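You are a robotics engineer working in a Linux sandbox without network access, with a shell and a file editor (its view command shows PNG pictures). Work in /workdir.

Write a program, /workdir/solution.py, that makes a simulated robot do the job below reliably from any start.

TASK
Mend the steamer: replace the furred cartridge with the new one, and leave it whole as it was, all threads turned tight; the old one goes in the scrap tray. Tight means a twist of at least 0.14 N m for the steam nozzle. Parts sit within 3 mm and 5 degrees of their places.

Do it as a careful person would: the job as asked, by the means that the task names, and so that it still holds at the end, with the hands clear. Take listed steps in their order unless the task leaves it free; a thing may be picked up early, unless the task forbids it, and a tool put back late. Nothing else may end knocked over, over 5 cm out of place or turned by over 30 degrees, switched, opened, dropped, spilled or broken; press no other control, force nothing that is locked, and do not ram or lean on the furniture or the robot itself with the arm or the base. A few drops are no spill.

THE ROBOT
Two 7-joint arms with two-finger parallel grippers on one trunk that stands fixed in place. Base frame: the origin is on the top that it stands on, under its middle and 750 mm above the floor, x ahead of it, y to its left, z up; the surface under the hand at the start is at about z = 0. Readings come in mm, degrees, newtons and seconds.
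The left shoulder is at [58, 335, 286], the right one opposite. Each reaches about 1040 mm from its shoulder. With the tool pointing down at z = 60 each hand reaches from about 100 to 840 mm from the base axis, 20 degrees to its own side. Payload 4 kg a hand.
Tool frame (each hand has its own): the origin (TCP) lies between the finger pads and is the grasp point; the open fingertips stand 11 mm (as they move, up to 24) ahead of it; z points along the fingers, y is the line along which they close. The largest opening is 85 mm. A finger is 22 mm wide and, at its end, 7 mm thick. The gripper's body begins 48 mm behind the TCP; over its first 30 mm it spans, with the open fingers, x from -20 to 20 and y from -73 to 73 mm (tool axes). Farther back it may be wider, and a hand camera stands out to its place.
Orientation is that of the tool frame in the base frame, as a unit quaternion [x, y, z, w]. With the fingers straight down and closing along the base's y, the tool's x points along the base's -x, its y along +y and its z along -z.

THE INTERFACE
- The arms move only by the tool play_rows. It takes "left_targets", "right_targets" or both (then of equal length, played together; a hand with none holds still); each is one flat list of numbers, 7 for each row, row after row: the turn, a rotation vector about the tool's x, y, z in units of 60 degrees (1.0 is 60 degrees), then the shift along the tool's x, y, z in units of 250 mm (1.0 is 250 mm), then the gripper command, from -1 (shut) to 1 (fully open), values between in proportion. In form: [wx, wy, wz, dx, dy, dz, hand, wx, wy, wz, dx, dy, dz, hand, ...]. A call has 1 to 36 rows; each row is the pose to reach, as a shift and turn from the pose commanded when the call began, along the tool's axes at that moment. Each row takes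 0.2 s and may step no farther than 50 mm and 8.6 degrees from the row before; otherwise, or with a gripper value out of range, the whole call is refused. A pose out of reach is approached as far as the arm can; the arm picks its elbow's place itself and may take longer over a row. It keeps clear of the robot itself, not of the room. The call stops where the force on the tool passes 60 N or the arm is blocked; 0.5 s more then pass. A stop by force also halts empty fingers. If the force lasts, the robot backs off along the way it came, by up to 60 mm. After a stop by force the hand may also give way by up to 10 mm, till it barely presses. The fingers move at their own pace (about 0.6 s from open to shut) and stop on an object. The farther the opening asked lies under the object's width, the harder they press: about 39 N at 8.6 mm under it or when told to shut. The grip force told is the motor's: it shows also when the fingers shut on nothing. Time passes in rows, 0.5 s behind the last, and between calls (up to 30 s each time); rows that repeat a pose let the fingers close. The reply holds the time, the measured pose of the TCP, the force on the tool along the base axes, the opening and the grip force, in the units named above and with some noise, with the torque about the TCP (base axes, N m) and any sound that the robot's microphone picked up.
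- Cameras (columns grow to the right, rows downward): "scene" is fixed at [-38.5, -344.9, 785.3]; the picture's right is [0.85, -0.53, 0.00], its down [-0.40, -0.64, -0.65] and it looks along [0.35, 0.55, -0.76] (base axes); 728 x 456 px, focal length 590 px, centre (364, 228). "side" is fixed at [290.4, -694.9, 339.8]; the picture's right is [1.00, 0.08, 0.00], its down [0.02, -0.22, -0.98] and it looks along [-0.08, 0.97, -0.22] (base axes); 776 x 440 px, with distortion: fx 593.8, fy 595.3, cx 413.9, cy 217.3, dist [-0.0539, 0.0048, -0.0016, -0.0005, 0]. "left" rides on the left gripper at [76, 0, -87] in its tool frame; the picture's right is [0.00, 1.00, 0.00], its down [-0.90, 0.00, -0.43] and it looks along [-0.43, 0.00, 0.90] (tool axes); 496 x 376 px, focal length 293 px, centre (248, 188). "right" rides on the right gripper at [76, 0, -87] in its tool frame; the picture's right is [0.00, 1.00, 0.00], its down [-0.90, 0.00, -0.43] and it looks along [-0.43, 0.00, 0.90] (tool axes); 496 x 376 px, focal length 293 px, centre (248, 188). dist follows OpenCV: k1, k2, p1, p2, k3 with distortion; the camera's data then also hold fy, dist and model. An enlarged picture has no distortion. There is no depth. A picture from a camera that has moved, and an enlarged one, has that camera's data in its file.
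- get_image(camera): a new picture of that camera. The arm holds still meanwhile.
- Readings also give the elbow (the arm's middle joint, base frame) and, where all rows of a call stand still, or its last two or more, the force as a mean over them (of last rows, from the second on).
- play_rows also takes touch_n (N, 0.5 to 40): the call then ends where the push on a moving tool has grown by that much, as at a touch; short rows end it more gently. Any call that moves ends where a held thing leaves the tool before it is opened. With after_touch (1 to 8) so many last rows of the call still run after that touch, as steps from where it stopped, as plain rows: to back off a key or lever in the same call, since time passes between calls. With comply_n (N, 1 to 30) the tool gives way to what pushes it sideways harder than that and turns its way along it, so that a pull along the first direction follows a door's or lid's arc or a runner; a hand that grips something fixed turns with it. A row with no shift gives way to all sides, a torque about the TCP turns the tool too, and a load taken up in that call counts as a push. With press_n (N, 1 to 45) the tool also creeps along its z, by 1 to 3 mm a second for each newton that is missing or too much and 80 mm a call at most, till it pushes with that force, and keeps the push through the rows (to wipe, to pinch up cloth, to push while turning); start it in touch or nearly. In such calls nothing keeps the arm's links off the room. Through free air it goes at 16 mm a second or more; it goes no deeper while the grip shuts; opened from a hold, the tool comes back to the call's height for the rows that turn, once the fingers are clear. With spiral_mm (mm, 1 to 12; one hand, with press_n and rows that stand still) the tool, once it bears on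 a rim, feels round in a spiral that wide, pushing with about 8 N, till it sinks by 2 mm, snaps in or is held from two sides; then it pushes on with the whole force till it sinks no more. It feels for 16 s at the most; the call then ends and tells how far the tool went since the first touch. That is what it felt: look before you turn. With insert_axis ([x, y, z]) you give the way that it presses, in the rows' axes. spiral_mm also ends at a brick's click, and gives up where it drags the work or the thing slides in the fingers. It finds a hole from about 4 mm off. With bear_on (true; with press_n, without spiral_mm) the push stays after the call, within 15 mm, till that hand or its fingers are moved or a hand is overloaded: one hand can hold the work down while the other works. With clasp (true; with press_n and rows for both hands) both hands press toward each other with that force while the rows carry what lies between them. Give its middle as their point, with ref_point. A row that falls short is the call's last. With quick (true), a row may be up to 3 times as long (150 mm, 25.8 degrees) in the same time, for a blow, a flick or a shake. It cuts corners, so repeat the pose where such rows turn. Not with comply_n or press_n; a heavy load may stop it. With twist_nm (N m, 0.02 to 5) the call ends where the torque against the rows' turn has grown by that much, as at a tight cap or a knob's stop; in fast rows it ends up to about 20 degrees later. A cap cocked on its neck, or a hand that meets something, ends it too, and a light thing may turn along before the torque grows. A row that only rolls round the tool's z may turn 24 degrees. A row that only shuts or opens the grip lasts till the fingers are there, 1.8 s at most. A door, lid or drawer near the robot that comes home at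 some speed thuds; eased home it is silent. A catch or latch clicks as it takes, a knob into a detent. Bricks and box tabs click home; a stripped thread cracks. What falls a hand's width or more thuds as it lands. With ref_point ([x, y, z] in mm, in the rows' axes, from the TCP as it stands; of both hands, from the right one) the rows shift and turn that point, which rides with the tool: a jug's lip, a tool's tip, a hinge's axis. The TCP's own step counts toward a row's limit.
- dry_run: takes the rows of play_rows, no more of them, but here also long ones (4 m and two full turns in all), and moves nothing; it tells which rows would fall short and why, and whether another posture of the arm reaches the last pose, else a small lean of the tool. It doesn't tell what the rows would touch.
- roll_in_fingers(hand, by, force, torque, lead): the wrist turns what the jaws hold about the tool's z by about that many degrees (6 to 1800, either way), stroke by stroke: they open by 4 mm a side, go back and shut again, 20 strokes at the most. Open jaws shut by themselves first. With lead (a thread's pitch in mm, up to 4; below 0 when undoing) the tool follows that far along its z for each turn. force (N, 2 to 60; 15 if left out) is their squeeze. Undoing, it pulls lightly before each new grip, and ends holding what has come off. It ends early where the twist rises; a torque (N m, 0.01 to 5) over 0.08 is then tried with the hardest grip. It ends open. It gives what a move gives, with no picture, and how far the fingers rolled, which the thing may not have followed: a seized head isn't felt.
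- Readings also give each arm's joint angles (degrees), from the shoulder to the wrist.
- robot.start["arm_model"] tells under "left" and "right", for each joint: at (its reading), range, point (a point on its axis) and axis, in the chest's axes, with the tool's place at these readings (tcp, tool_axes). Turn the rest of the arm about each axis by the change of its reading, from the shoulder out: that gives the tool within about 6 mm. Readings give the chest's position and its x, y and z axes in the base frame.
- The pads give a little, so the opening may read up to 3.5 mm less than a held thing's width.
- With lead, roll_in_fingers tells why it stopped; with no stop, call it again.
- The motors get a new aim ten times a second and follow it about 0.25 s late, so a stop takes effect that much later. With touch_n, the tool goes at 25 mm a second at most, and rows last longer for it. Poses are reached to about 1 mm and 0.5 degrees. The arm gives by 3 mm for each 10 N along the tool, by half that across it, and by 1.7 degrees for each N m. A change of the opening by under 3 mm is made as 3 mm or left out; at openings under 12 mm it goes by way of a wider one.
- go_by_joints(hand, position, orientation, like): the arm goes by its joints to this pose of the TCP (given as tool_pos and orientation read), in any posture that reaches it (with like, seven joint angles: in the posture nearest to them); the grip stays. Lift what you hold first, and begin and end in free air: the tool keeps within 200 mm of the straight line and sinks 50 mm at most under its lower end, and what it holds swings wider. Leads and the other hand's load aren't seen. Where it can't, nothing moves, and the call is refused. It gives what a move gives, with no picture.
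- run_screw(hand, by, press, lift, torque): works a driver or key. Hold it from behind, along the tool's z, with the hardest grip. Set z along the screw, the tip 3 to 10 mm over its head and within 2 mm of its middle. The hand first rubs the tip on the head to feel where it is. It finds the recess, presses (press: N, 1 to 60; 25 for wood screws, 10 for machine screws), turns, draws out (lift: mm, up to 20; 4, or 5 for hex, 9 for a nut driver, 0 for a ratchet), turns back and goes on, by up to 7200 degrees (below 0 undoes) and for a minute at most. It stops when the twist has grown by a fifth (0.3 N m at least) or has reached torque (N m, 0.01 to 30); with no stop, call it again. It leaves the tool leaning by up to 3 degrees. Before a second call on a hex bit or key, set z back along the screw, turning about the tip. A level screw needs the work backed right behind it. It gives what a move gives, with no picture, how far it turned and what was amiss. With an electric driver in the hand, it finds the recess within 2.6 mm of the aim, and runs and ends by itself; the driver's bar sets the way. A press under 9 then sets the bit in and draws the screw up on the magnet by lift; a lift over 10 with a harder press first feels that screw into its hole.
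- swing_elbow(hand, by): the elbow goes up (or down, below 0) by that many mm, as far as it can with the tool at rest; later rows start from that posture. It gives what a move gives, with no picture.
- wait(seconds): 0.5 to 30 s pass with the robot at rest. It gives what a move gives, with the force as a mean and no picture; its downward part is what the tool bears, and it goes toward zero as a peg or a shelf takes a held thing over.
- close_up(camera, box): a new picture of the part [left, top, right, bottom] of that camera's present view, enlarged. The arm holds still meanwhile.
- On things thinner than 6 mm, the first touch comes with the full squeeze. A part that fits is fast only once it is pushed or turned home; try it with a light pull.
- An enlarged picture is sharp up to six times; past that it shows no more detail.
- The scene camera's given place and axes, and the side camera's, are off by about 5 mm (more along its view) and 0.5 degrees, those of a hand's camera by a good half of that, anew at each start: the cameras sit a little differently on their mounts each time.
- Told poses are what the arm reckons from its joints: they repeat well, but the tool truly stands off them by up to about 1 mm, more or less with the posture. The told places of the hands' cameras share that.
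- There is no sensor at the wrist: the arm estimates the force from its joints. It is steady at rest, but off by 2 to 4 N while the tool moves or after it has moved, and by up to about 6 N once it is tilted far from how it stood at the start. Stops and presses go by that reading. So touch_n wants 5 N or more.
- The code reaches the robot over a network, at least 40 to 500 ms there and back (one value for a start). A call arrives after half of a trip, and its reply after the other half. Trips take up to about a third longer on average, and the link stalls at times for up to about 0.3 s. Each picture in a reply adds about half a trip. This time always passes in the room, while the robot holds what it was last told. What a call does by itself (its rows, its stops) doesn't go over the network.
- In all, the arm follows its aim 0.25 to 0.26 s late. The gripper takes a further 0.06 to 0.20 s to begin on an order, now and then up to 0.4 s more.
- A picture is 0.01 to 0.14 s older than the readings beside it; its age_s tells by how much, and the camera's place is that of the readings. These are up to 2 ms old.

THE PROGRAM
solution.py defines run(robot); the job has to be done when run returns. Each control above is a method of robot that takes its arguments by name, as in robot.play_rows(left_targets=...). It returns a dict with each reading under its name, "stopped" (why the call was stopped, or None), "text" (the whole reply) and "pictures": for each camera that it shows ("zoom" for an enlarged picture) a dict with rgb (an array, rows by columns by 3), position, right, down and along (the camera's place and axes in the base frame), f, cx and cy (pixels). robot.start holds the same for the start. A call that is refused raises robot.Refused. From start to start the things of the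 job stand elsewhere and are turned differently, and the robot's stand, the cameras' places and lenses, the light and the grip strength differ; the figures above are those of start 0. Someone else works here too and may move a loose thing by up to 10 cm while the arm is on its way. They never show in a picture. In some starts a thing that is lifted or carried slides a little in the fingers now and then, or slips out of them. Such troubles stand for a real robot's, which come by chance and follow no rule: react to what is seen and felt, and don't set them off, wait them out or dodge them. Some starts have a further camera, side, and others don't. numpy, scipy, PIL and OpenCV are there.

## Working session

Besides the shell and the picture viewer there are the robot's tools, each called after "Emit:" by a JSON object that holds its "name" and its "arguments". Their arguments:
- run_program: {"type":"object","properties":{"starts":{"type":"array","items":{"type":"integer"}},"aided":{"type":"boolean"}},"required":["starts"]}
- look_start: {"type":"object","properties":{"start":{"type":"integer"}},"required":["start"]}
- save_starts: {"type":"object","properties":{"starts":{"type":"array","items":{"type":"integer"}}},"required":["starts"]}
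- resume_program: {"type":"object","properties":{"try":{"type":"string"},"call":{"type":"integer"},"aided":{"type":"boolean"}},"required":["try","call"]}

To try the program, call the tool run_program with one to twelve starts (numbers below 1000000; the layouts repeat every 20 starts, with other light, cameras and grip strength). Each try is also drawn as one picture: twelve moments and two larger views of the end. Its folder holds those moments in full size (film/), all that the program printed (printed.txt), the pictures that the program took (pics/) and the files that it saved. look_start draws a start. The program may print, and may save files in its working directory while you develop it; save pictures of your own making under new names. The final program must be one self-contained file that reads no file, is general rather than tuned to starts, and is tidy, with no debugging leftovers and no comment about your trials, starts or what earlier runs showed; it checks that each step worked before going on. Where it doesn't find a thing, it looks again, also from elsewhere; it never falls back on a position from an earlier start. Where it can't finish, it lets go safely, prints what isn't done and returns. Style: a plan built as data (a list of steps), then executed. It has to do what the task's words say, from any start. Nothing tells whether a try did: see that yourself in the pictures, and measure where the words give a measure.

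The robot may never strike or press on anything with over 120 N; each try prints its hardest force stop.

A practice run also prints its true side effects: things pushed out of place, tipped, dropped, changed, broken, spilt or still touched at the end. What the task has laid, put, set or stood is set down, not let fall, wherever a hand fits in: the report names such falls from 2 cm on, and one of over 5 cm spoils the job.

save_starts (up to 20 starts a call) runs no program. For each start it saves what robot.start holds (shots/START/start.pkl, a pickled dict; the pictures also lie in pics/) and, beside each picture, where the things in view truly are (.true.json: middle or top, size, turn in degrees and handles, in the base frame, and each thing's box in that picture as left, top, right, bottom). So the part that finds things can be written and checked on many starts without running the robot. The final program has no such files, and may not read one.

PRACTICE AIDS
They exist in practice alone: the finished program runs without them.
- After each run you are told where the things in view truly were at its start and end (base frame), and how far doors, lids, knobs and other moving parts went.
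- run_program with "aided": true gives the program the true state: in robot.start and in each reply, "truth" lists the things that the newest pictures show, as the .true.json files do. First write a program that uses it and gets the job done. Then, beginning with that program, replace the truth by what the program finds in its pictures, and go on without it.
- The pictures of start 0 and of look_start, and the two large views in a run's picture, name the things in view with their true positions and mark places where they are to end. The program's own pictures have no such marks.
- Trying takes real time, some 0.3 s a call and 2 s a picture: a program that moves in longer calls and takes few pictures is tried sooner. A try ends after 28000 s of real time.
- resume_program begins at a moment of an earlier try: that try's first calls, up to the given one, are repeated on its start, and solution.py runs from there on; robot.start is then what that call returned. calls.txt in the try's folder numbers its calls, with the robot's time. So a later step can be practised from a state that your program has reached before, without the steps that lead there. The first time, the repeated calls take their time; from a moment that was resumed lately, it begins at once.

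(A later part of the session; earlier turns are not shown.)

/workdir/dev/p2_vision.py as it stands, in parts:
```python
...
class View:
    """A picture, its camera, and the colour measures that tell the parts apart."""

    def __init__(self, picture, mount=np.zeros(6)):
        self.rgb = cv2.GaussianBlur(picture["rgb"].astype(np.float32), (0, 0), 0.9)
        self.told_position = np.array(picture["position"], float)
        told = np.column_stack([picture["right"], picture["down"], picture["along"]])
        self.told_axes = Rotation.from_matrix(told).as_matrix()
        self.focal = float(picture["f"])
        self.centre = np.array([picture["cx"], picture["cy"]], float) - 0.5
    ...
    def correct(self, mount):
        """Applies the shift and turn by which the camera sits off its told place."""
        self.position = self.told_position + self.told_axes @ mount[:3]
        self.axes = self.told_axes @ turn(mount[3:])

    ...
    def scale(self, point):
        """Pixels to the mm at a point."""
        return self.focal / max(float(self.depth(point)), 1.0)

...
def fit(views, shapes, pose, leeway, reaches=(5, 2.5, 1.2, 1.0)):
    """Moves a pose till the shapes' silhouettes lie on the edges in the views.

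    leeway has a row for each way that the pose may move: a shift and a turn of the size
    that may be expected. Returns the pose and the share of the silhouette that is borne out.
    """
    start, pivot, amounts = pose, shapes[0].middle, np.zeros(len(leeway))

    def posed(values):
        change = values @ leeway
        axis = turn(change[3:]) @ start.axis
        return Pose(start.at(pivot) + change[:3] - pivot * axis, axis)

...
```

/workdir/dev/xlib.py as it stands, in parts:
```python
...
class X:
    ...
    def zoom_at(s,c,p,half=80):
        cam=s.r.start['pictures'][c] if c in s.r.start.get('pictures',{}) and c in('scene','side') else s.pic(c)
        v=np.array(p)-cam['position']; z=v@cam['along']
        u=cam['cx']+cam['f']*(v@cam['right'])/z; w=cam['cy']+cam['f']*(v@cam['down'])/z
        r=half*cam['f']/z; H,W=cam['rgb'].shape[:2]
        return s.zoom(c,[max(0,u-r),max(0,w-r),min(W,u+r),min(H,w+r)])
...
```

```bash
cd /workdir/dev && cat > p1_geometry.py <<'E'
"""Mends the steamer: dome off, nozzle off, cartridge changed, nozzle tight, dome on.

Lengths are in mm, angles in degrees, forces in N and torques in N m.
"""

import itertools
import re
from collections import namedtuple

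import cv2
import numpy as np
from scipy import ndimage
from scipy.optimize import least_squares
from scipy.spatial.transform import Rotation

# ---------------------------------------------------------------- geometry

UP = np.array([0.0, 0.0, 1.0])


def unit(vector):
    return np.asarray(vector, float) / max(np.linalg.norm(vector), 1e-12)


def wrapped(angle):
    return (angle + 180) % 360 - 180


def turn(vector):
    """The rotation matrix of a rotation vector."""
    return Rotation.from_rotvec(np.asarray(vector, float), degrees=True).as_matrix()


def turn_between(axes, other):
    """The rotation vector, in the first axes, that leads to the other axes."""
    return Rotation.from_matrix(axes.T @ other).as_rotvec(degrees=True)


def angle_between(a, b):
    return float(np.degrees(np.arccos(np.clip(unit(a) @ unit(b), -1, 1))))


def swing(a, b):
    """The shortest rotation vector that takes one direction to another."""
    return unit(np.cross(a, b)) * angle_between(a, b)


def level(bearing):
    """The level direction with this bearing."""
    return turn(bearing * UP)[:, 0]


def bearing_of(direction):
    return float(np.degrees(np.arctan2(direction[1], direction[0])))


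def tool_axes(yaw, lean=(0, 0, 0)):
    """Fingers down and then leant; at yaw 0 the camera is on the side of the robot."""
    return turn(lean) @ turn(yaw * UP) @ np.diag([-1.0, 1.0, -1.0])


def yaw_and_lean(axes):
    lean = swing(-UP, axes[:, 2])
    return bearing_of(turn(-lean) @ -axes[:, 0]), lean


def axes_round(axis):
    """Right-handed axes whose third one is the given direction."""
    side = unit(np.cross([0, 1, 0] if abs(axis[1]) < 0.9 else [1, 0, 0], axis))
    return np.column_stack([side, np.cross(axis, side), axis])


def at_height(point, z):
    return np.array([point[0], point[1], z], float)


def apart(a, b):
    """The distance of two points as seen from above."""
    return float(np.hypot(a[0] - b[0], a[1] - b[1]))


def circles(rings, count=72):
    """Points on circles round the z axis, each given by its radius and height."""
    angles = np.linspace(0, 2 * np.pi, count, endpoint=False)
    return np.vstack([np.column_stack([r * np.cos(angles), r * np.sin(angles), [h] * count])
                      for r, h in rings])


def corners(box):
    return np.array(list(itertools.product(*np.transpose(box))))


class Pose:
    """Where a round part is: the middle of its foot and the way its top points."""

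    def __init__(self, foot, axis=UP):
        self.foot, self.axis = np.array(foot, float), unit(axis)

    @property
    def tilt(self):
        return angle_between(self.axis, UP)

    def at(self, height):
        return self.foot + height * self.axis

    def place(self, points):
        """Points of the part's own frame, where they are with the part in this pose."""
        return self.foot + points @ axes_round(self.axis).T

    def moved(self, position, axes):
        return Pose(position + axes @ self.foot, axes @ self.axis)

    def seen_from(self, position, axes):
        return Pose(axes.T @ (self.foot - position), axes.T @ self.axis)

    def flipped(self, length):
        return Pose(self.at(length), -self.axis)

E
cat > p2_parts.py <<'E'

# ---------------------------------------------------------------- the steamer's parts

class Shape:
    """A convex round body, as (radius, height) rings, and the measure it stands out in."""

    def __init__(self, measure, contrast, rings, either_way=False):
        self.measure, self.contrast, self.either_way = measure, contrast, either_way
        self.points = circles(rings)
        self.radius = max(radius for radius, _ in rings)
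        self.middle = 0.5 * (rings[0][1] + rings[-1][1])


class Part:
    """A part: how it looks, the room it takes, where it is held and where it belongs."""

    def __init__(self, name, shapes, profile, seat_z=0.0, grip_at=0.0, width=0.0,
                 rolls=False, peek=(40, 0, 0)):
        self.name, self.shapes = name, shapes
        self.radius, self.length = np.max(profile, axis=0)
        shares = np.arange(0, len(profile) - 0.9, 1 / 8)
        self.surface = circles(np.column_stack(
            [np.interp(shares, range(len(profile)), column) for column in zip(*profile)]), 48)
        self.seat_z = seat_z        # its foot over the table in the whole steamer
        self.grip_at = grip_at      # the grasp point over its foot
        self.width = width          # between the fingers
        self.rolls = rolls          # whether it can lie on its side
        self.peek = np.array(peek)  # where, in tool axes, the camera sees past it when held

    @property
    def middle(self):
        return self.shapes[0].middle


PLATE_Z, NECK_Z = 60.0, 72.0
NOZZLE_LOOSE_Z, THREAD_PITCH, THREAD_TURN = 68.5, 3.0, 900.0
TRAY_SIDES, TRAY_RIM_Z, TRAY_FLOOR_Z = (100.0, 120.0), 30.0, 4.0
CARTRIDGE_RINGS = [(15.5, 0), (17, 1.5), (17, 68.5), (15.5, 70)]
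CARTRIDGE_PROFILE = [(17, 0), (17, 70), (0, 70)]
DOME_RINGS = [(85.5 * np.cos(a), 85.5 * np.sin(a)) for a in np.linspace(0, 1.4, 15)]

BASE = Part("base", [Shape("yellow", 0.04, [(22.7, 63), (22.7, 70), (21.6, 72)])],
            [(95, 0), (95, 52), (80, PLATE_Z), (23, PLATE_Z), (23, NECK_Z)])
DOME = Part("dome",
            [Shape("dark", 0.12, [(15.7, 84.5), (15.7, 85.3), (13.9, 103), (13.1, 105.1), (11, 106)]),
             Shape("dark", 0.04, DOME_RINGS, either_way=True)],
            [(85.5, 0), (74, 43), (43, 74), (15, 85), (14, 106)],
            seat_z=52.0, grip_at=110.0, width=27.0, peek=(0, 165, 0))
NOZZLE = Part("nozzle",
              [Shape("dark", 0.08, [(25.8, 0), (27.2, 1.6), (27.2, 39.8), (25.7, 43.2), (5, 45.6)]),
               Shape("yellow", 0.04, [(5, 45.6), (4, 51)])],
              [(27.5, 0), (27.5, 43), (4, 51)],
              seat_z=60.0, grip_at=34.0, width=54.5, rolls=True)
OLD = Part("old cartridge", [Shape("yellow", 0.04, CARTRIDGE_RINGS)], CARTRIDGE_PROFILE,
           seat_z=27.0, grip_at=70.0, width=34.0, rolls=True)
NEW = Part("new cartridge", [Shape("blue", 0.05, CARTRIDGE_RINGS)], CARTRIDGE_PROFILE,
           seat_z=27.0, grip_at=70.0, width=34.0, rolls=True)

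E
cat > p3_vision.py <<'E'

# ---------------------------------------------------------------- pictures

class View:
    """A picture, its camera, and the colour measures that tell the parts apart."""

    def __init__(self, picture, mount):
        self.rgb = cv2.GaussianBlur(picture["rgb"].astype(np.float32), (0, 0), 0.9)
        self.told_position = np.array(picture["position"], float)
        told = np.column_stack([picture["right"], picture["down"], picture["along"]])
        self.told_axes = Rotation.from_matrix(told).as_matrix()
        self.focal = float(picture["f"])
        self.centre = np.array([picture["cx"], picture["cy"]], float) - 0.5
        self.size = np.array(self.rgb.shape[1::-1])
        self.blocked = np.zeros(self.rgb.shape[:2], np.uint8)
        red, green, blue = np.moveaxis(self.rgb, -1, 0)
        total = red + green + blue + 24
        self.measures = {"dark": -0.5 * np.log(total),
                         "blue": (blue - red) / total,
                         "yellow": (np.minimum(red, green) - blue) / total,
                         "red": (red - np.maximum(green, blue)) / total}
        self.correct(mount)

    def correct(self, mount):
        """Applies the shift and turn by which the camera sits off its told place."""
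        self.position = self.told_position + self.told_axes @ mount[:3]
        self.axes = self.told_axes @ turn(mount[3:])

    def project(self, points):
        local = (np.asarray(points) - self.position) @ self.axes
        return self.centre + self.focal * local[..., :2] / np.maximum(local[..., 2:], 1.0)

    def on_level(self, pixels, z):
        flat = (np.asarray(pixels, float) - self.centre) / self.focal
        ray = np.concatenate([flat, np.ones_like(flat[..., :1])], -1) @ self.axes.T
        return self.position + ray * (z - self.position[2]) / np.minimum(ray[..., 2:], -1e-3)

    def scale(self, point):
        """Pixels to the mm at a point."""
        return self.focal / max(float((point - self.position) @ self.axes[:, 2]), 1.0)

    def hull(self, points):
        """Those points that make up the silhouette of them all, and their pixels."""
        pixels = self.project(points).astype(np.float32)
        order = cv2.convexHull(pixels, returnPoints=False).ravel()
        return points[order], pixels[order]

    def block(self, points):
        """Leaves out of account what the convex body of these points covers."""
        outline = np.clip(self.hull(points)[1], -20000, 20000)
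        cv2.fillConvexPoly(self.blocked, np.round(outline).astype(np.int32), 1)

    def shows(self, points):
        pixels = self.project(points)
        inside = ((pixels >= 4) & (pixels < self.size - 5)).all(-1)
        return inside & (self.sample(self.blocked, pixels, order=0) == 0)

    @staticmethod
    def sample(image, pixels, order=1):
        where = [pixels[..., 1], pixels[..., 0]]
        return ndimage.map_coordinates(image, where, order=order, mode="nearest")


def outline(view, shape, pose, count=90):
    """Points spread along a shape's silhouette, with its outward normals in the picture."""
    points, pixels = view.hull(pose.place(shape.points))
    sides = np.roll(pixels, -1, 0) - pixels
    lengths = np.linalg.norm(sides, axis=1) + 1e-9
    ends = np.cumsum(lengths)
    along = (np.arange(count) + 0.5) / count * ends[-1]
    side = np.searchsorted(ends, along)
    share = (1 - (ends[side] - along) / lengths[side])[:, None]
    spread = points[side] * (1 - share) + np.roll(points, -1, 0)[side] * share
    normals = sides[side][:, ::-1] * [1, -1] / lengths[side, None]
    outward = np.sign(((pixels[side] - pixels.mean(0)) * normals).sum(1))
    return spread, normals * outward[:, None]


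def edges_near(view, shape, pose, reach):
    """The silhouette's points that have an edge within reach, their normals, those edges,
    and the number of points that were tried."""
    points, normals = outline(view, shape, pose)
    shown = view.shows(points)
    points, normals = points[shown], normals[shown]
    span = int(np.clip(reach * view.scale(pose.at(shape.middle)), 3, 60))
    steps = np.arange(-span - 2, span + 3)
    pixels = view.project(points)
    values = view.sample(view.measures[shape.measure],
                         pixels[:, None] + steps[:, None] * normals[:, None])
    drop = 0.5 * (values[:, :-4] + values[:, 1:-3] - values[:, 3:-1] - values[:, 4:])
    drop = (np.abs(drop) if shape.either_way else drop) * (1 - 0.3 * (steps[2:-2] / span) ** 2)
    best = np.clip(drop.argmax(1), 1, 2 * span - 1)
    before, peak, after = (drop[np.arange(len(best)), best + step] for step in (-1, 0, 1))
    shift = best - span + 0.5 * (after - before) / np.maximum(2 * peak - before - after, 1e-6)
    found = (peak > 0.5 * shape.contrast) & (peak >= before) & (peak >= after)
    edges = pixels + shift[:, None] * normals
    return points[found], normals[found], edges[found], len(points)


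def leeway(shifts, turns=(0, 0, 0), axes=np.eye(3)):
    """How far a pose may be off along and about each of the axes, as rows for fit."""
    rows = np.diag([*shifts, *turns]) @ np.kron(np.eye(2), axes.T)
    return rows[rows.any(1)]


ON_LEVEL = leeway((20, 20, 0))
UPRIGHT = leeway((20, 20, 20))
ANY_WAY = leeway((20, 20, 20), (20, 20, 20))


def fit(views, shapes, pose, freedom, reaches=(6, 3, 1.5, 1)):
    """Moves a pose till the shapes' silhouettes lie on the edges in the views.

    Returns the pose and the share of the silhouettes that the edges bear out.
    """
    start, pivot, amounts = pose, shapes[0].middle, np.zeros(len(freedom))

    def posed(values):
        change = values @ freedom
        axis = turn(change[3:]) @ start.axis
        return Pose(start.at(pivot) + change[:3] - pivot * axis, axis)

    def misses(values):
        trial, parts = posed(values), []
        rotation = turn(swing(pose.axis, trial.axis))
        for view, (points, normals, edges, _) in found:
            moved = trial.foot + (points - pose.foot) @ rotation.T
            off = ((view.project(moved) - edges) * normals).sum(1)
            parts.append(off / view.scale(pose.at(pivot)))
        return np.concatenate(parts)

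    def cost(values, soft):
        off = misses(values)
        return np.append(np.sign(off) * soft * np.sqrt(np.log1p((off / soft) ** 2)), 0.3 * values)

    for reach in reaches:
        found = [(view, edges_near(view, shape, pose, reach))
                 for view in views for shape in shapes]
        if sum(len(edges[0]) for _, edges in found) < 15:
            return pose, 0.0
        amounts = least_squares(cost, amounts, args=[0.2 * reach], max_nfev=15).x
        left_over, pose = misses(amounts), posed(amounts)
    slack = max(0.7, 0.8 / min(view.scale(pose.at(pivot)) for view in views))
    tried = max(sum(edges[3] for _, edges in found), 40 * len(views))
    return pose, float((np.abs(left_over) < slack).sum() / tried)


def blobs(view, measure, contrast):
    """The convex outlines of the patches that stand out in a measure, at several levels."""
    values = np.where(view.blocked > 0, -np.inf, view.measures[measure])
    lowest, highest = np.percentile(values[view.blocked == 0], [50, 99.95])
    for threshold in np.linspace(lowest + contrast, max(highest, lowest + contrast), 8)[:-1]:
        mask = cv2.morphologyEx((values > threshold).astype(np.uint8), cv2.MORPH_OPEN,
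                                np.ones((3, 3), np.uint8))
        for contour in cv2.findContours(mask, cv2.RETR_LIST, cv2.CHAIN_APPROX_SIMPLE)[0]:
            if cv2.contourArea(contour) > 60:
                yield cv2.convexHull(contour)[:, 0].astype(np.float32)


def guesses(view, part, levels, any_way):
    """Poses of a part, on the given levels, that cover a patch of its colour; best first."""
    shape, scored = part.shapes[0], []
    for blob, z in itertools.product(blobs(view, shape.measure, shape.contrast), levels):
        middle, sides, angle = cv2.minAreaRect(
            view.on_level(blob, z + shape.middle)[:, :2].astype(np.float32))
        if not 1.2 * shape.radius < min(sides) < 3.2 * shape.radius:
            continue
        poses = [Pose(at_height(middle, z))]
        if any_way and part.rolls:
            for quarter, tilt in itertools.product(range(4), np.radians([90, 55])):
                axis = np.sin(tilt) * level(angle + 90 * quarter) + np.cos(tilt) * UP
                height = z + shape.radius * np.sin(tilt) + shape.middle * np.cos(tilt)
                centre = view.on_level(view.project(at_height(middle, z + shape.middle)), height)
                poses.append(Pose(centre - shape.middle * axis, axis))
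        for pose in poses:
            model = view.hull(pose.place(shape.points[::4]))[1]
            both = cv2.intersectConvexConvex(blob, model)[0]
            scored.append((both / (cv2.contourArea(blob) + cv2.contourArea(model) - both), pose))
    kept = []
    for overlap, pose in sorted(scored, key=lambda entry: -entry[0]):
        if overlap > 0.55 and not any(np.linalg.norm(pose.foot - other.foot) < 12 for other in kept):
            kept.append(pose)
    return kept


def spot(views, part, levels, any_way):
    """The poses of a part that the views bear out, with their quality; best first."""
    fits = [fit(views, part.shapes, pose, ANY_WAY if any_way else ON_LEVEL)
            for pose in guesses(views[0], part, levels, any_way)[:8]]
    return sorted((entry for entry in fits if entry[1] > 0.45), key=lambda entry: -entry[1])


def stripes_down(views, pose):
    """The new cartridge's pose with its foot at the end that the white stripes are nearer."""
    def blueness(heights):
        points = pose.place(circles([(NEW.radius, height) for height in heights]))
        normals = points - pose.foot - np.outer((points - pose.foot) @ pose.axis, pose.axis)
        values = []
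        for view in views:
            sight = view.position - points
            facing = (normals * sight).sum(1) > 0.2 * NEW.radius * np.linalg.norm(sight, axis=1)
            seen = points[facing & view.shows(points)]
            values.extend(view.sample(view.measures["blue"], view.project(seen)))
        return np.mean(values) if values else 0.0

    heights = np.arange(15, 27, 2)
    return pose if blueness(heights) <= blueness(NEW.length - heights) else pose.flipped(NEW.length)


def spot_tray(view):
    """The corners of the red tray's rim, or None."""
    best, least = None, 22.0
    for blob in blobs(view, "red", 0.08):
        box = cv2.minAreaRect(view.on_level(blob, TRAY_RIM_Z)[:, :2].astype(np.float32))
        miss = np.abs(np.sort(box[1]) - TRAY_SIDES).max()
        if miss < least:
            best, least = np.array([at_height(xy, TRAY_RIM_Z) for xy in cv2.boxPoints(box)]), miss
    return best


def bare_table(view, places, tolerance):
    """For each place on the table, how far it lies from anything that the view shows there."""
    smooth = np.log(cv2.GaussianBlur(view.rgb, (0, 0), 1.0) + 8)
    slope = np.linalg.norm(np.gradient(smooth, axis=(0, 1)), axis=0).max(-1)
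    busy = cv2.dilate((slope > tolerance).astype(np.uint8), np.ones((3, 3), np.uint8))
    cell, origin = 4.0, np.array([-100.0, -700.0])
    grid = np.zeros((225, 350, 3))
    grid[..., :2] = origin + cell * np.moveaxis(np.indices(grid.shape[:2]), 0, -1)
    bare = view.shows(grid) & (view.sample(busy, view.project(grid), order=0) == 0)
    room = cell * ndimage.distance_transform_edt(bare)
    return view.sample(room, ((places[:, :2] - origin) / cell)[:, ::-1])


def camera_mount(sightings, height):
    """How the camera sits off its told place, from views of one point from several sides.

    Returns that mount, the point, and the most by which a view disagrees with them.
    """
    pixels = [view.project(point) for view, point in sightings]
    middle = at_height(np.mean([point for _, point in sightings], axis=0), height)
    spread = np.array([2, 2, 3, 0.3, 0.3, 0.3, 30, 30])

    def misses(values):
        point, parts = middle + at_height(values[6:], 0), []
        for (view, _), pixel in zip(sightings, pixels):
            view.correct(values[:6])
            parts.append((view.project(point) - pixel) / view.scale(point))
        return np.concatenate(parts)

    values = least_squares(lambda v: np.append(misses(v) / 0.15, v / spread), np.zeros(8)).x
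    return values[:6], middle + at_height(values[6:], 0), np.abs(misses(values)).max()

E
cat > t2.py <<'E'
exec(''.join(open(f).read() for f in ('p1_geometry.py','p2_parts.py','p3_vision.py')))
import pickle,time
np.set_printoptions(precision=1,suppress=True,linewidth=200)
def finger_boxes(opening):
    half, tip = opening / 2, np.interp(opening, [0, 34, 54, 85], [24, 22.7, 19.6, 11])
    finger = np.array([[[-11, half, tip - 16], [11, half + 9, tip]],
                       [[-12, half, tip - 44], [12, half + 15, tip - 16]],
                       [[-20, half - 4, tip - 75], [20, half + 33, tip - 42]],
                       [[-20, 15, -100], [20, 73, -48]]])
    return np.concatenate([finger, np.sort(finger * [1, -1, 1], axis=1)])
def mk(pic,p,R,w):
    v=View(pic,np.zeros(6))
    for b in finger_boxes(w): v.block(p+corners(b+[[-2],[2]])@R.T)
    return v
def draw(v,items):
    im=(255*(v.rgb/255)**0.6).astype(np.uint8)[:,:,::-1].copy()
    im[v.blocked>0,2]+=50
    for shapes,pose in items:
      for sh in shapes:
        for p in v.project(outline(v,sh,pose,40)[0]): cv2.circle(im,tuple(np.round(p*8).astype(int)),6,(0,255,0),-1,shift=3)
    return im
if __name__=='__main__':
  ims=[]
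  for s in (22,28,34):
    D=pickle.load(open(f'../runs/012_start{s}/data.pkl','rb'))
    for tag,pic,tr,p,R,w in D:
        v=mk(pic,p,R,w); t=time.time()
        if tag in('over1',):
            a=spot([v],DOME,[52],False); b=spot([v],NEW,[0],True); T=spot_tray(v)
            print(s,tag,[(x.foot,round(q,2)) for x,q in a],tr['cap steamer']['centre'],'\n   ',[(x.at(35),round(x.tilt),round(q,2)) for x,q in b],tr['new cartridge']['centre'],T.mean(0),tr['scrap tray']['centre'],round(time.time()-t,2))
            ims.append(draw(v,[(DOME.shapes,a[0][0]),(NEW.shapes,b[0][0])]))
        if tag=='dome_held' and p[2]>200:
            po=Pose(p-110*UP); fr=leeway((4,4,4),(4,1,0),R[:,[1,0,2]])
            x,q=fit([v],DOME.shapes,po,fr); print(s,tag,x.foot-po.foot,x.tilt,q,tr['steam dome']); ims.append(draw(v,[(DOME.shapes,x)]))
        if tag=='noz_held' and p[2]>100:
            po=Pose(p-32*UP); fr=leeway((4,4,4),(4,1,0),R[:,[1,0,2]])
            x,q=fit([v],NOZZLE.shapes,po,fr); print(s,tag,x.foot-po.foot,x.tilt,q,p,tr['steam nozzle']); ims.append(draw(v,[(NOZZLE.shapes,x)]))
  cv2.imwrite('/tmp/a.png',np.vstack([np.hstack(ims[k:k+3]) for k in (0,3,6)]))
E
python3 t2.py
```

```text
22 over1 [(array([258.8,  -4.2,  52. ]), 0.56)] [261.0, -8.0, 36.0] 
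    [(array([237.1, 236.5,  17.7]), 1, 1.0), (array([234.4, 244.8,   5.1]), 49, 0.86), (array([236.7, 237.3,  28.9]), 11, 0.67), (array([236.7, 237.3,  28.9]), 169, 0.67)] [243.0, 222.0, 43.0] [357.  240.2  30. ] [360.0, 241.0, 15.0] 0.29
22 dome_held [-0.1  3.7 -1.6] 0.2676821884111137 0.6810344827586207 {'name': 'steam dome', 'centre': [261.0, -8.0, 184.0], 'size': [171.0, 171.0, 106.0], 'yaw': -38.0, 'tilt': 0, 'foot_top_z': [130.0, 237.0]}
22 noz_held [-3.3  3.2 -0.1] 2.3148439820606947 0.972972972972973 [260.2  -8.  160.3] {'name': 'steam nozzle', 'centre': [259.0, -8.0, 154.0], 'size': [55.0, 55.0, 51.0], 'yaw': -98.0, 'tilt': 2, 'foot_top_z': [128.0, 181.0]}
28 over1 [(array([249.1, -67.1,  52. ]), 0.67)] [248.0, -69.0, 36.0] 
    [(array([315.6, 194.4,  85.9]), 20, 0.77), (array([302.1, 217.1,  23.7]), 73, 0.71), (array([302.1, 217. ,  23.8]), 107, 0.69), (array([302.1, 217.1,  27.6]), 66, 0.63)] [299.0, 211.0, 33.0] [372.3 254.8  30. ] [370.0, 256.0, 15.0] 0.28
28 dome_held [-0.2  1.2  4.5] 1.873520120394971 0.7358490566037735 {'name': 'steam dome', 'centre': [247.0, -68.0, 183.0], 'size': [171.0, 171.0, 106.0], 'yaw': -127.0, 'tilt': 1, 'foot_top_z': [129.0, 237.0]}
28 noz_held [-1.   0.3  2.3] 1.5878488556112547 0.971830985915493 [247.9 -68.2 161.1] {'name': 'steam nozzle', 'centre': [248.0, -68.0, 155.0], 'size': [55.0, 55.0, 51.0], 'yaw': 173.0, 'tilt': 2, 'foot_top_z': [129.0, 181.0]}
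34 over1 [] [234.0, -9.0, 36.0] 
    [(array([ 146.2,  122. , -100.4]), 4, 0.79), (array([194.5, 107.1,  54.7]), 105, 0.57), (array([194.5, 107.2,  54.6]), 75, 0.57)] [188.0, 118.0, 17.0] [355.1 251.9  30. ] [356.0, 256.0, 15.0] 0.25Traceback (most recent call last):
  File "/workdir/dev/t2.py", line 31, in <module>
    ims.append(draw(v,[(DOME.shapes,a[0][0]),(NEW.shapes,b[0][0])]))
                                    ~^^^
IndexError: list index out of range
```

View /tmp/a.png

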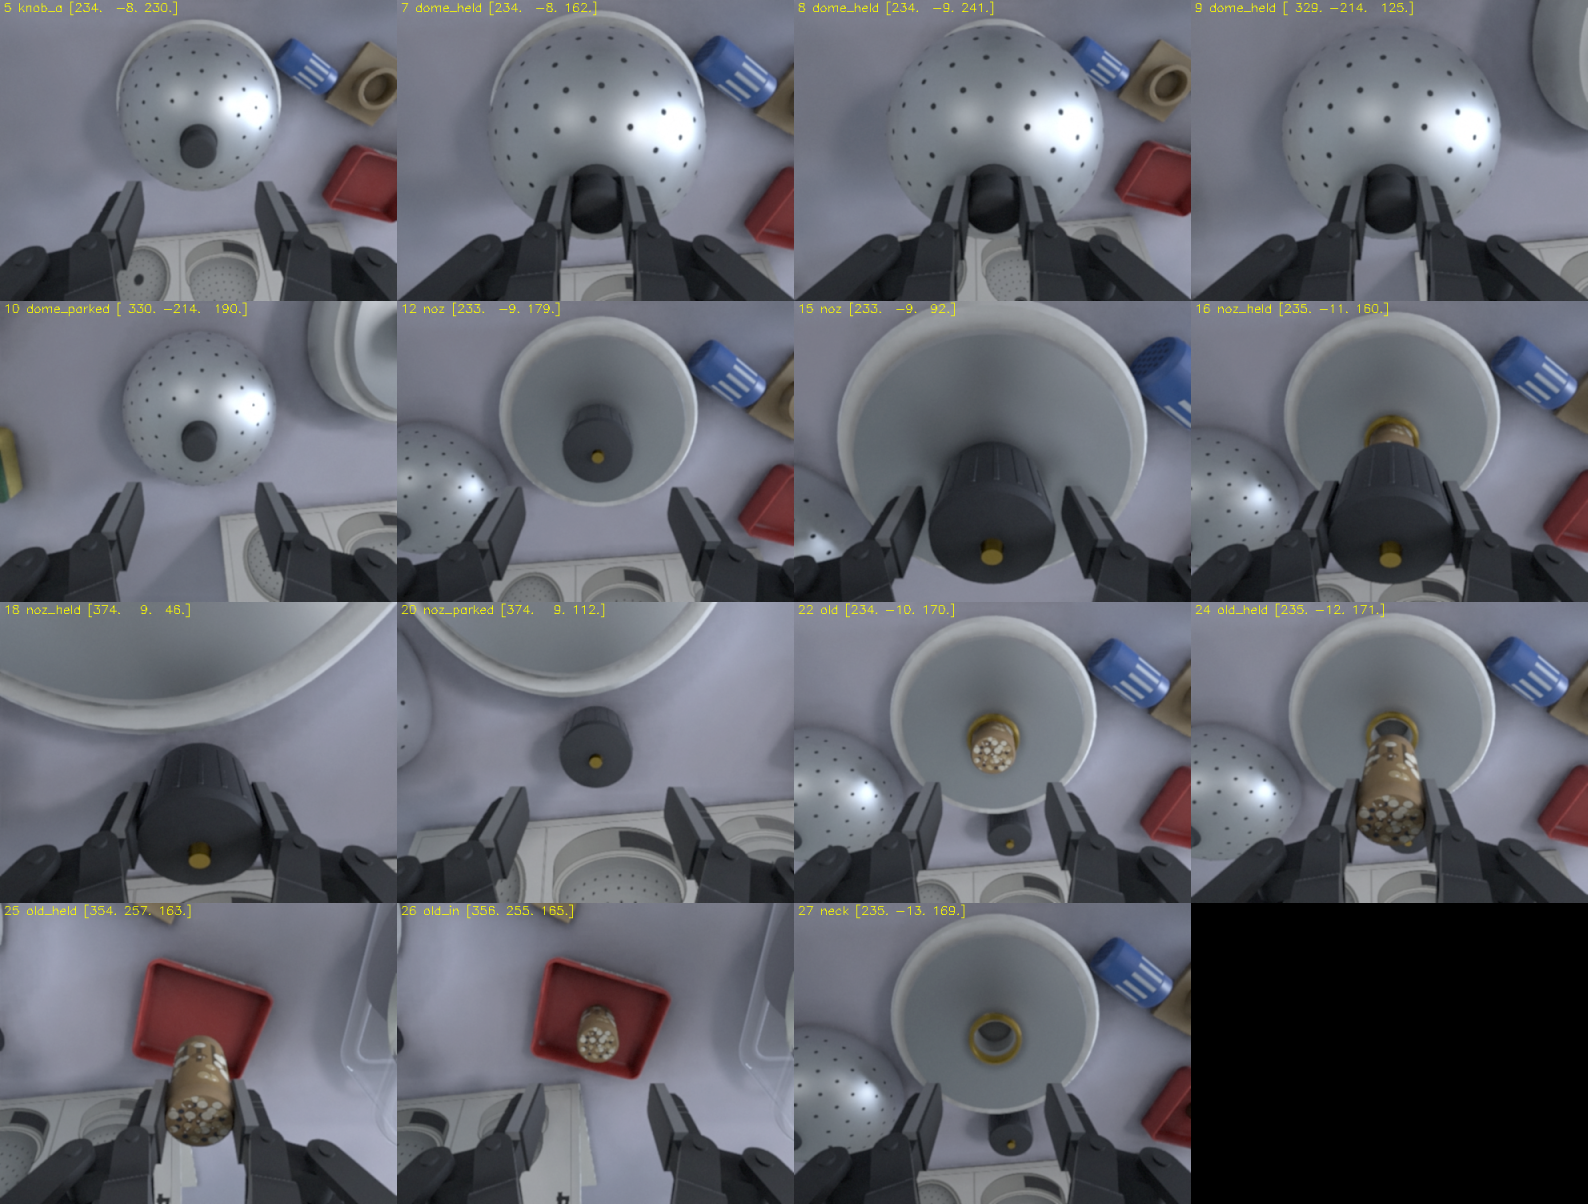

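```bash
cd /workdir/dev && cat > t3.py <<'E'
from t2 import *
ims=[]
for s in (22,28,34):
    D=pickle.load(open(f'../runs/012_start{s}/data.pkl','rb'))
    V={}
    for tag,pic,tr,p,R,w in D:
        v=mk(pic,p,R,w); V.setdefault(tag,[]).append((v,tr,p,R))
    v,tr,p,R=V['over1'][0]
    g=guesses(v,DOME,[52],False); print(s,'dome guesses',[x.foot for x in g],tr['cap steamer']['centre'])
    ims.append(draw(v,[(DOME.shapes,g[0])]))
    print('  new guesses',[(x.at(35),round(x.tilt)) for x in guesses(v,NEW,[0],True)],tr['new cartridge'])
    for vs in ([V['over2_z'][0][0]],[V['new_z'][0][0]],[x[0] for x in V['new_z']]):
        t=time.time(); b=spot(vs,NEW,[0],True)
        print('  ',[(x.at(35),round(x.tilt),round(q,2)) for x,q in b[:3]],round(time.time()-t,2))
        if b: x=stripes_down(vs,b[0][0]); print('      ',x.foot,x.axis)
    ims.append(draw(vs[0],[(NEW.shapes,x)]))
    v,tr,p,R=V['dome_held'][1]
    po=Pose(p-110*UP); fr=leeway((4,4,4),(1,4,0),R)
    x,q=fit([v],DOME.shapes,po,fr); print('  held',x.foot-po.foot,x.tilt,q); ims.append(draw(v,[(DOME.shapes,x)]))
    for tag,part,lv in (('knob_a_z',DOME,52),('dome_parked_z',DOME,0),('noz_z',NOZZLE,60),('noz_parked_z',NOZZLE,0),('neck_z',BASE,0),('old_z',BASE,0),('old_in',OLD,4),('noz',NOZZLE,60),('neck',BASE,0),('old',BASE,0)):
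        v,tr,p,R=V[tag][0]; b=spot([v],part,[lv],False); print('  ',tag,[(x.foot-at_height(p,0),round(q,2)) for x,q in b])
cv2.imwrite('/tmp/a.png',np.vstack([np.hstack(ims[k:k+3]) for k in (0,3,6)]))
E
python3 t3.py
```

```text
22 dome guesses [array([260.5,  -4. ,  52. ]), array([268.2, 155.1,  52. ]), array([103.1,   1.7,  52. ])] [261.0, -8.0, 36.0]
  new guesses [(array([237.5, 232.4,  35. ]), 0), (array([237.3, 232.8,  34. ]), 55), (array([235. , 240.3,  17. ]), 90), (array([235. , 240.3,  17. ]), 90)] {'name': 'new cartridge', 'centre': [243.0, 222.0, 43.0], 'size': [34.0, 34.0, 70.0], 'yaw': -104.0, 'tilt': 0, 'foot_top_z': [8.0, 78.0]}
   [(array([239.8, 225.6,  41.6]), 3, 0.83)] 0.18
       [238.8 227.    6.6] [ 0. -0.  1.]
   [(array([243.6, 219.4,  40.3]), 3, 0.89), (array([233.3, 219.7,  30.5]), 41, 0.53)] 0.18
       [241.8 219.4   5.4] [0.1 0.  1. ]
   [(array([239.4, 218.9,  29.4]), 1, 0.46)] 0.22
       [239.6 218.4  -5.6] [-0.  0.  1.]
  held [-0.1  3.7 -1.6] 0.2676820442379387 0.6810344827586207
   knob_a_z [(array([-3.1,  2.9, 52. ]), 0.78)]
   dome_parked_z [(array([-1.3,  3.3,  0. ]), 0.81)]
   noz_z [(array([-0.1,  2.5, 60. ]), 0.94)]
   noz_parked_z [(array([-1.8,  3.2,  0. ]), 0.97)]
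   neck_z [(array([0.1, 2.6, 0. ]), 0.58)]
   old_z [(array([-0.1,  3.1,  0. ]), 0.69)]
   old_in [(array([-1. ,  4.5,  4. ]), 0.74)]
   noz [(array([ 0.3,  2.5, 60. ]), 0.74)]
   neck [(array([-0.2,  2.8,  0. ]), 0.7)]
   old [(array([-0.3,  3.3,  0. ]), 0.68)]
28 dome guesses [array([250.9, -66.6,  52. ]), array([245.2, 153.3,  52. ]), array([270.1, 146.5,  52. ])] [248.0, -69.0, 36.0]
  new guesses [(array([302. , 219.2,  17. ]), 90), (array([302. , 219.2,  17. ]), 90), (array([301.1, 214.6,  34. ]), 55), (array([314.3, 215.7,  35. ]), 0)] {'name': 'new cartridge', 'centre': [299.0, 211.0, 33.0], 'size': [34.0, 34.0, 70.0], 'yaw': -58.0, 'tilt': 54, 'foot_top_z': [-7.0, 73.0]}
   [(array([301.1, 211.9,  38.6]), 52, 0.97), (array([301.1, 211.9,  38.4]), 128, 0.97), (array([304.3, 212.6,  34.2]), 141, 0.78)] 0.14
       [273.9 215.2  16.9] [ 0.8 -0.1  0.6]
   [(array([296.6, 211.5,  34.1]), 54, 1.0), (array([296.5, 211.5,  33.6]), 126, 1.0), (array([296.5, 211.5,  33.7]), 54, 1.0)] 0.18
       [268.5 214.4  13.5] [ 0.8 -0.1  0.6]
   [(array([298.1, 211.6,  38. ]), 52, 0.85), (array([296.9, 211.4,  35.2]), 127, 0.77), (array([296.9, 211.4,  35.1]), 53, 0.77)] 0.24
       [270.5 214.2  16.6] [ 0.8 -0.1  0.6]
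  held [-0.2  1.2  4.5] 1.8735175686088028 0.7358490566037735
   knob_a_z [(array([-0. ,  0.5, 52. ]), 0.77)]
   dome_parked_z [(array([0.2, 1.6, 0. ]), 0.8)]
   noz_z [(array([ 1.1, -0.5, 60. ]), 0.86)]
   noz_parked_z [(array([1.4, 0.6, 0. ]), 0.87)]
   neck_z [(array([0.8, 2.1, 0. ]), 0.99)]
   old_z [(array([ 1.7, -0.4,  0. ]), 0.68)]
   old_in [(array([2.9, 0.7, 4. ]), 0.8)]
   noz [(array([ 1.3, -0.6, 60. ]), 0.7)]
   neck [(array([0.6, 1.8, 0. ]), 0.87)]
   old [(array([ 1.8, -0.3,  0. ]), 0.62)]
34 dome guesses [array([234.8, -10.1,  52. ]), array([236.3, 161.9,  52. ]), array([241.6, 138.4,  52. ])] [234.0, -9.0, 36.0]
  new guesses [(array([188.6, 119.6,  17. ]), 90), (array([188.6, 119.6,  17. ]), 90), (array([181.9,  98.7,  35. ]), 0)] {'name': 'new cartridge', 'centre': [188.0, 118.0, 17.0], 'size': [34.0, 34.0, 70.0], 'yaw': -33.0, 'tilt': 90, 'foot_top_z': [-3.0, 37.0]}
   [(array([186.3, 117.9,  17.8]), 93, 0.79), (array([186.3, 117.9,  17.8]), 87, 0.79)] 0.1
       [204.8 147.5  15.9] [-0.5 -0.8  0.1]
   [(array([186.9, 117. ,  17.6]), 92, 0.83), (array([186.9, 117. ,  17.6]), 88, 0.83)] 0.08
       [205.5 146.7  16.5] [-0.5 -0.8  0. ]
   [(array([187. , 117.2,  17.3]), 89, 0.77), (array([187. , 117.2,  17.3]), 91, 0.77)] 0.13
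       [205.9 146.7  17.7] [-0.5 -0.8 -0. ]
  held [0.2 3.8 2. ] 2.13155364075795 0.7663551401869159
   knob_a_z [(array([ 0.1,  0.2, 52. ]), 0.78)]
   dome_parked_z [(array([0.4, 0.5, 0. ]), 0.77)]
   noz_z [(array([ 3. ,  1.7, 60. ]), 0.83)]
   noz_parked_z [(array([2.5, 0.5, 0. ]), 0.79)]
   neck_z [(array([-0.1,  3. ,  0. ]), 1.0)]
   old_z [(array([1.2, 0.8, 0. ]), 0.76), (array([1.2, 0.8, 0. ]), 0.76)]
   old_in [(array([0.7, 1. , 4. ]), 0.49)]
   noz [(array([ 3.4,  1.8, 60. ]), 0.8)]
   neck [(array([-0.3,  3.1,  0. ]), 1.0)]
   old [(array([1.3, 0.8, 0. ]), 0.7)]
```

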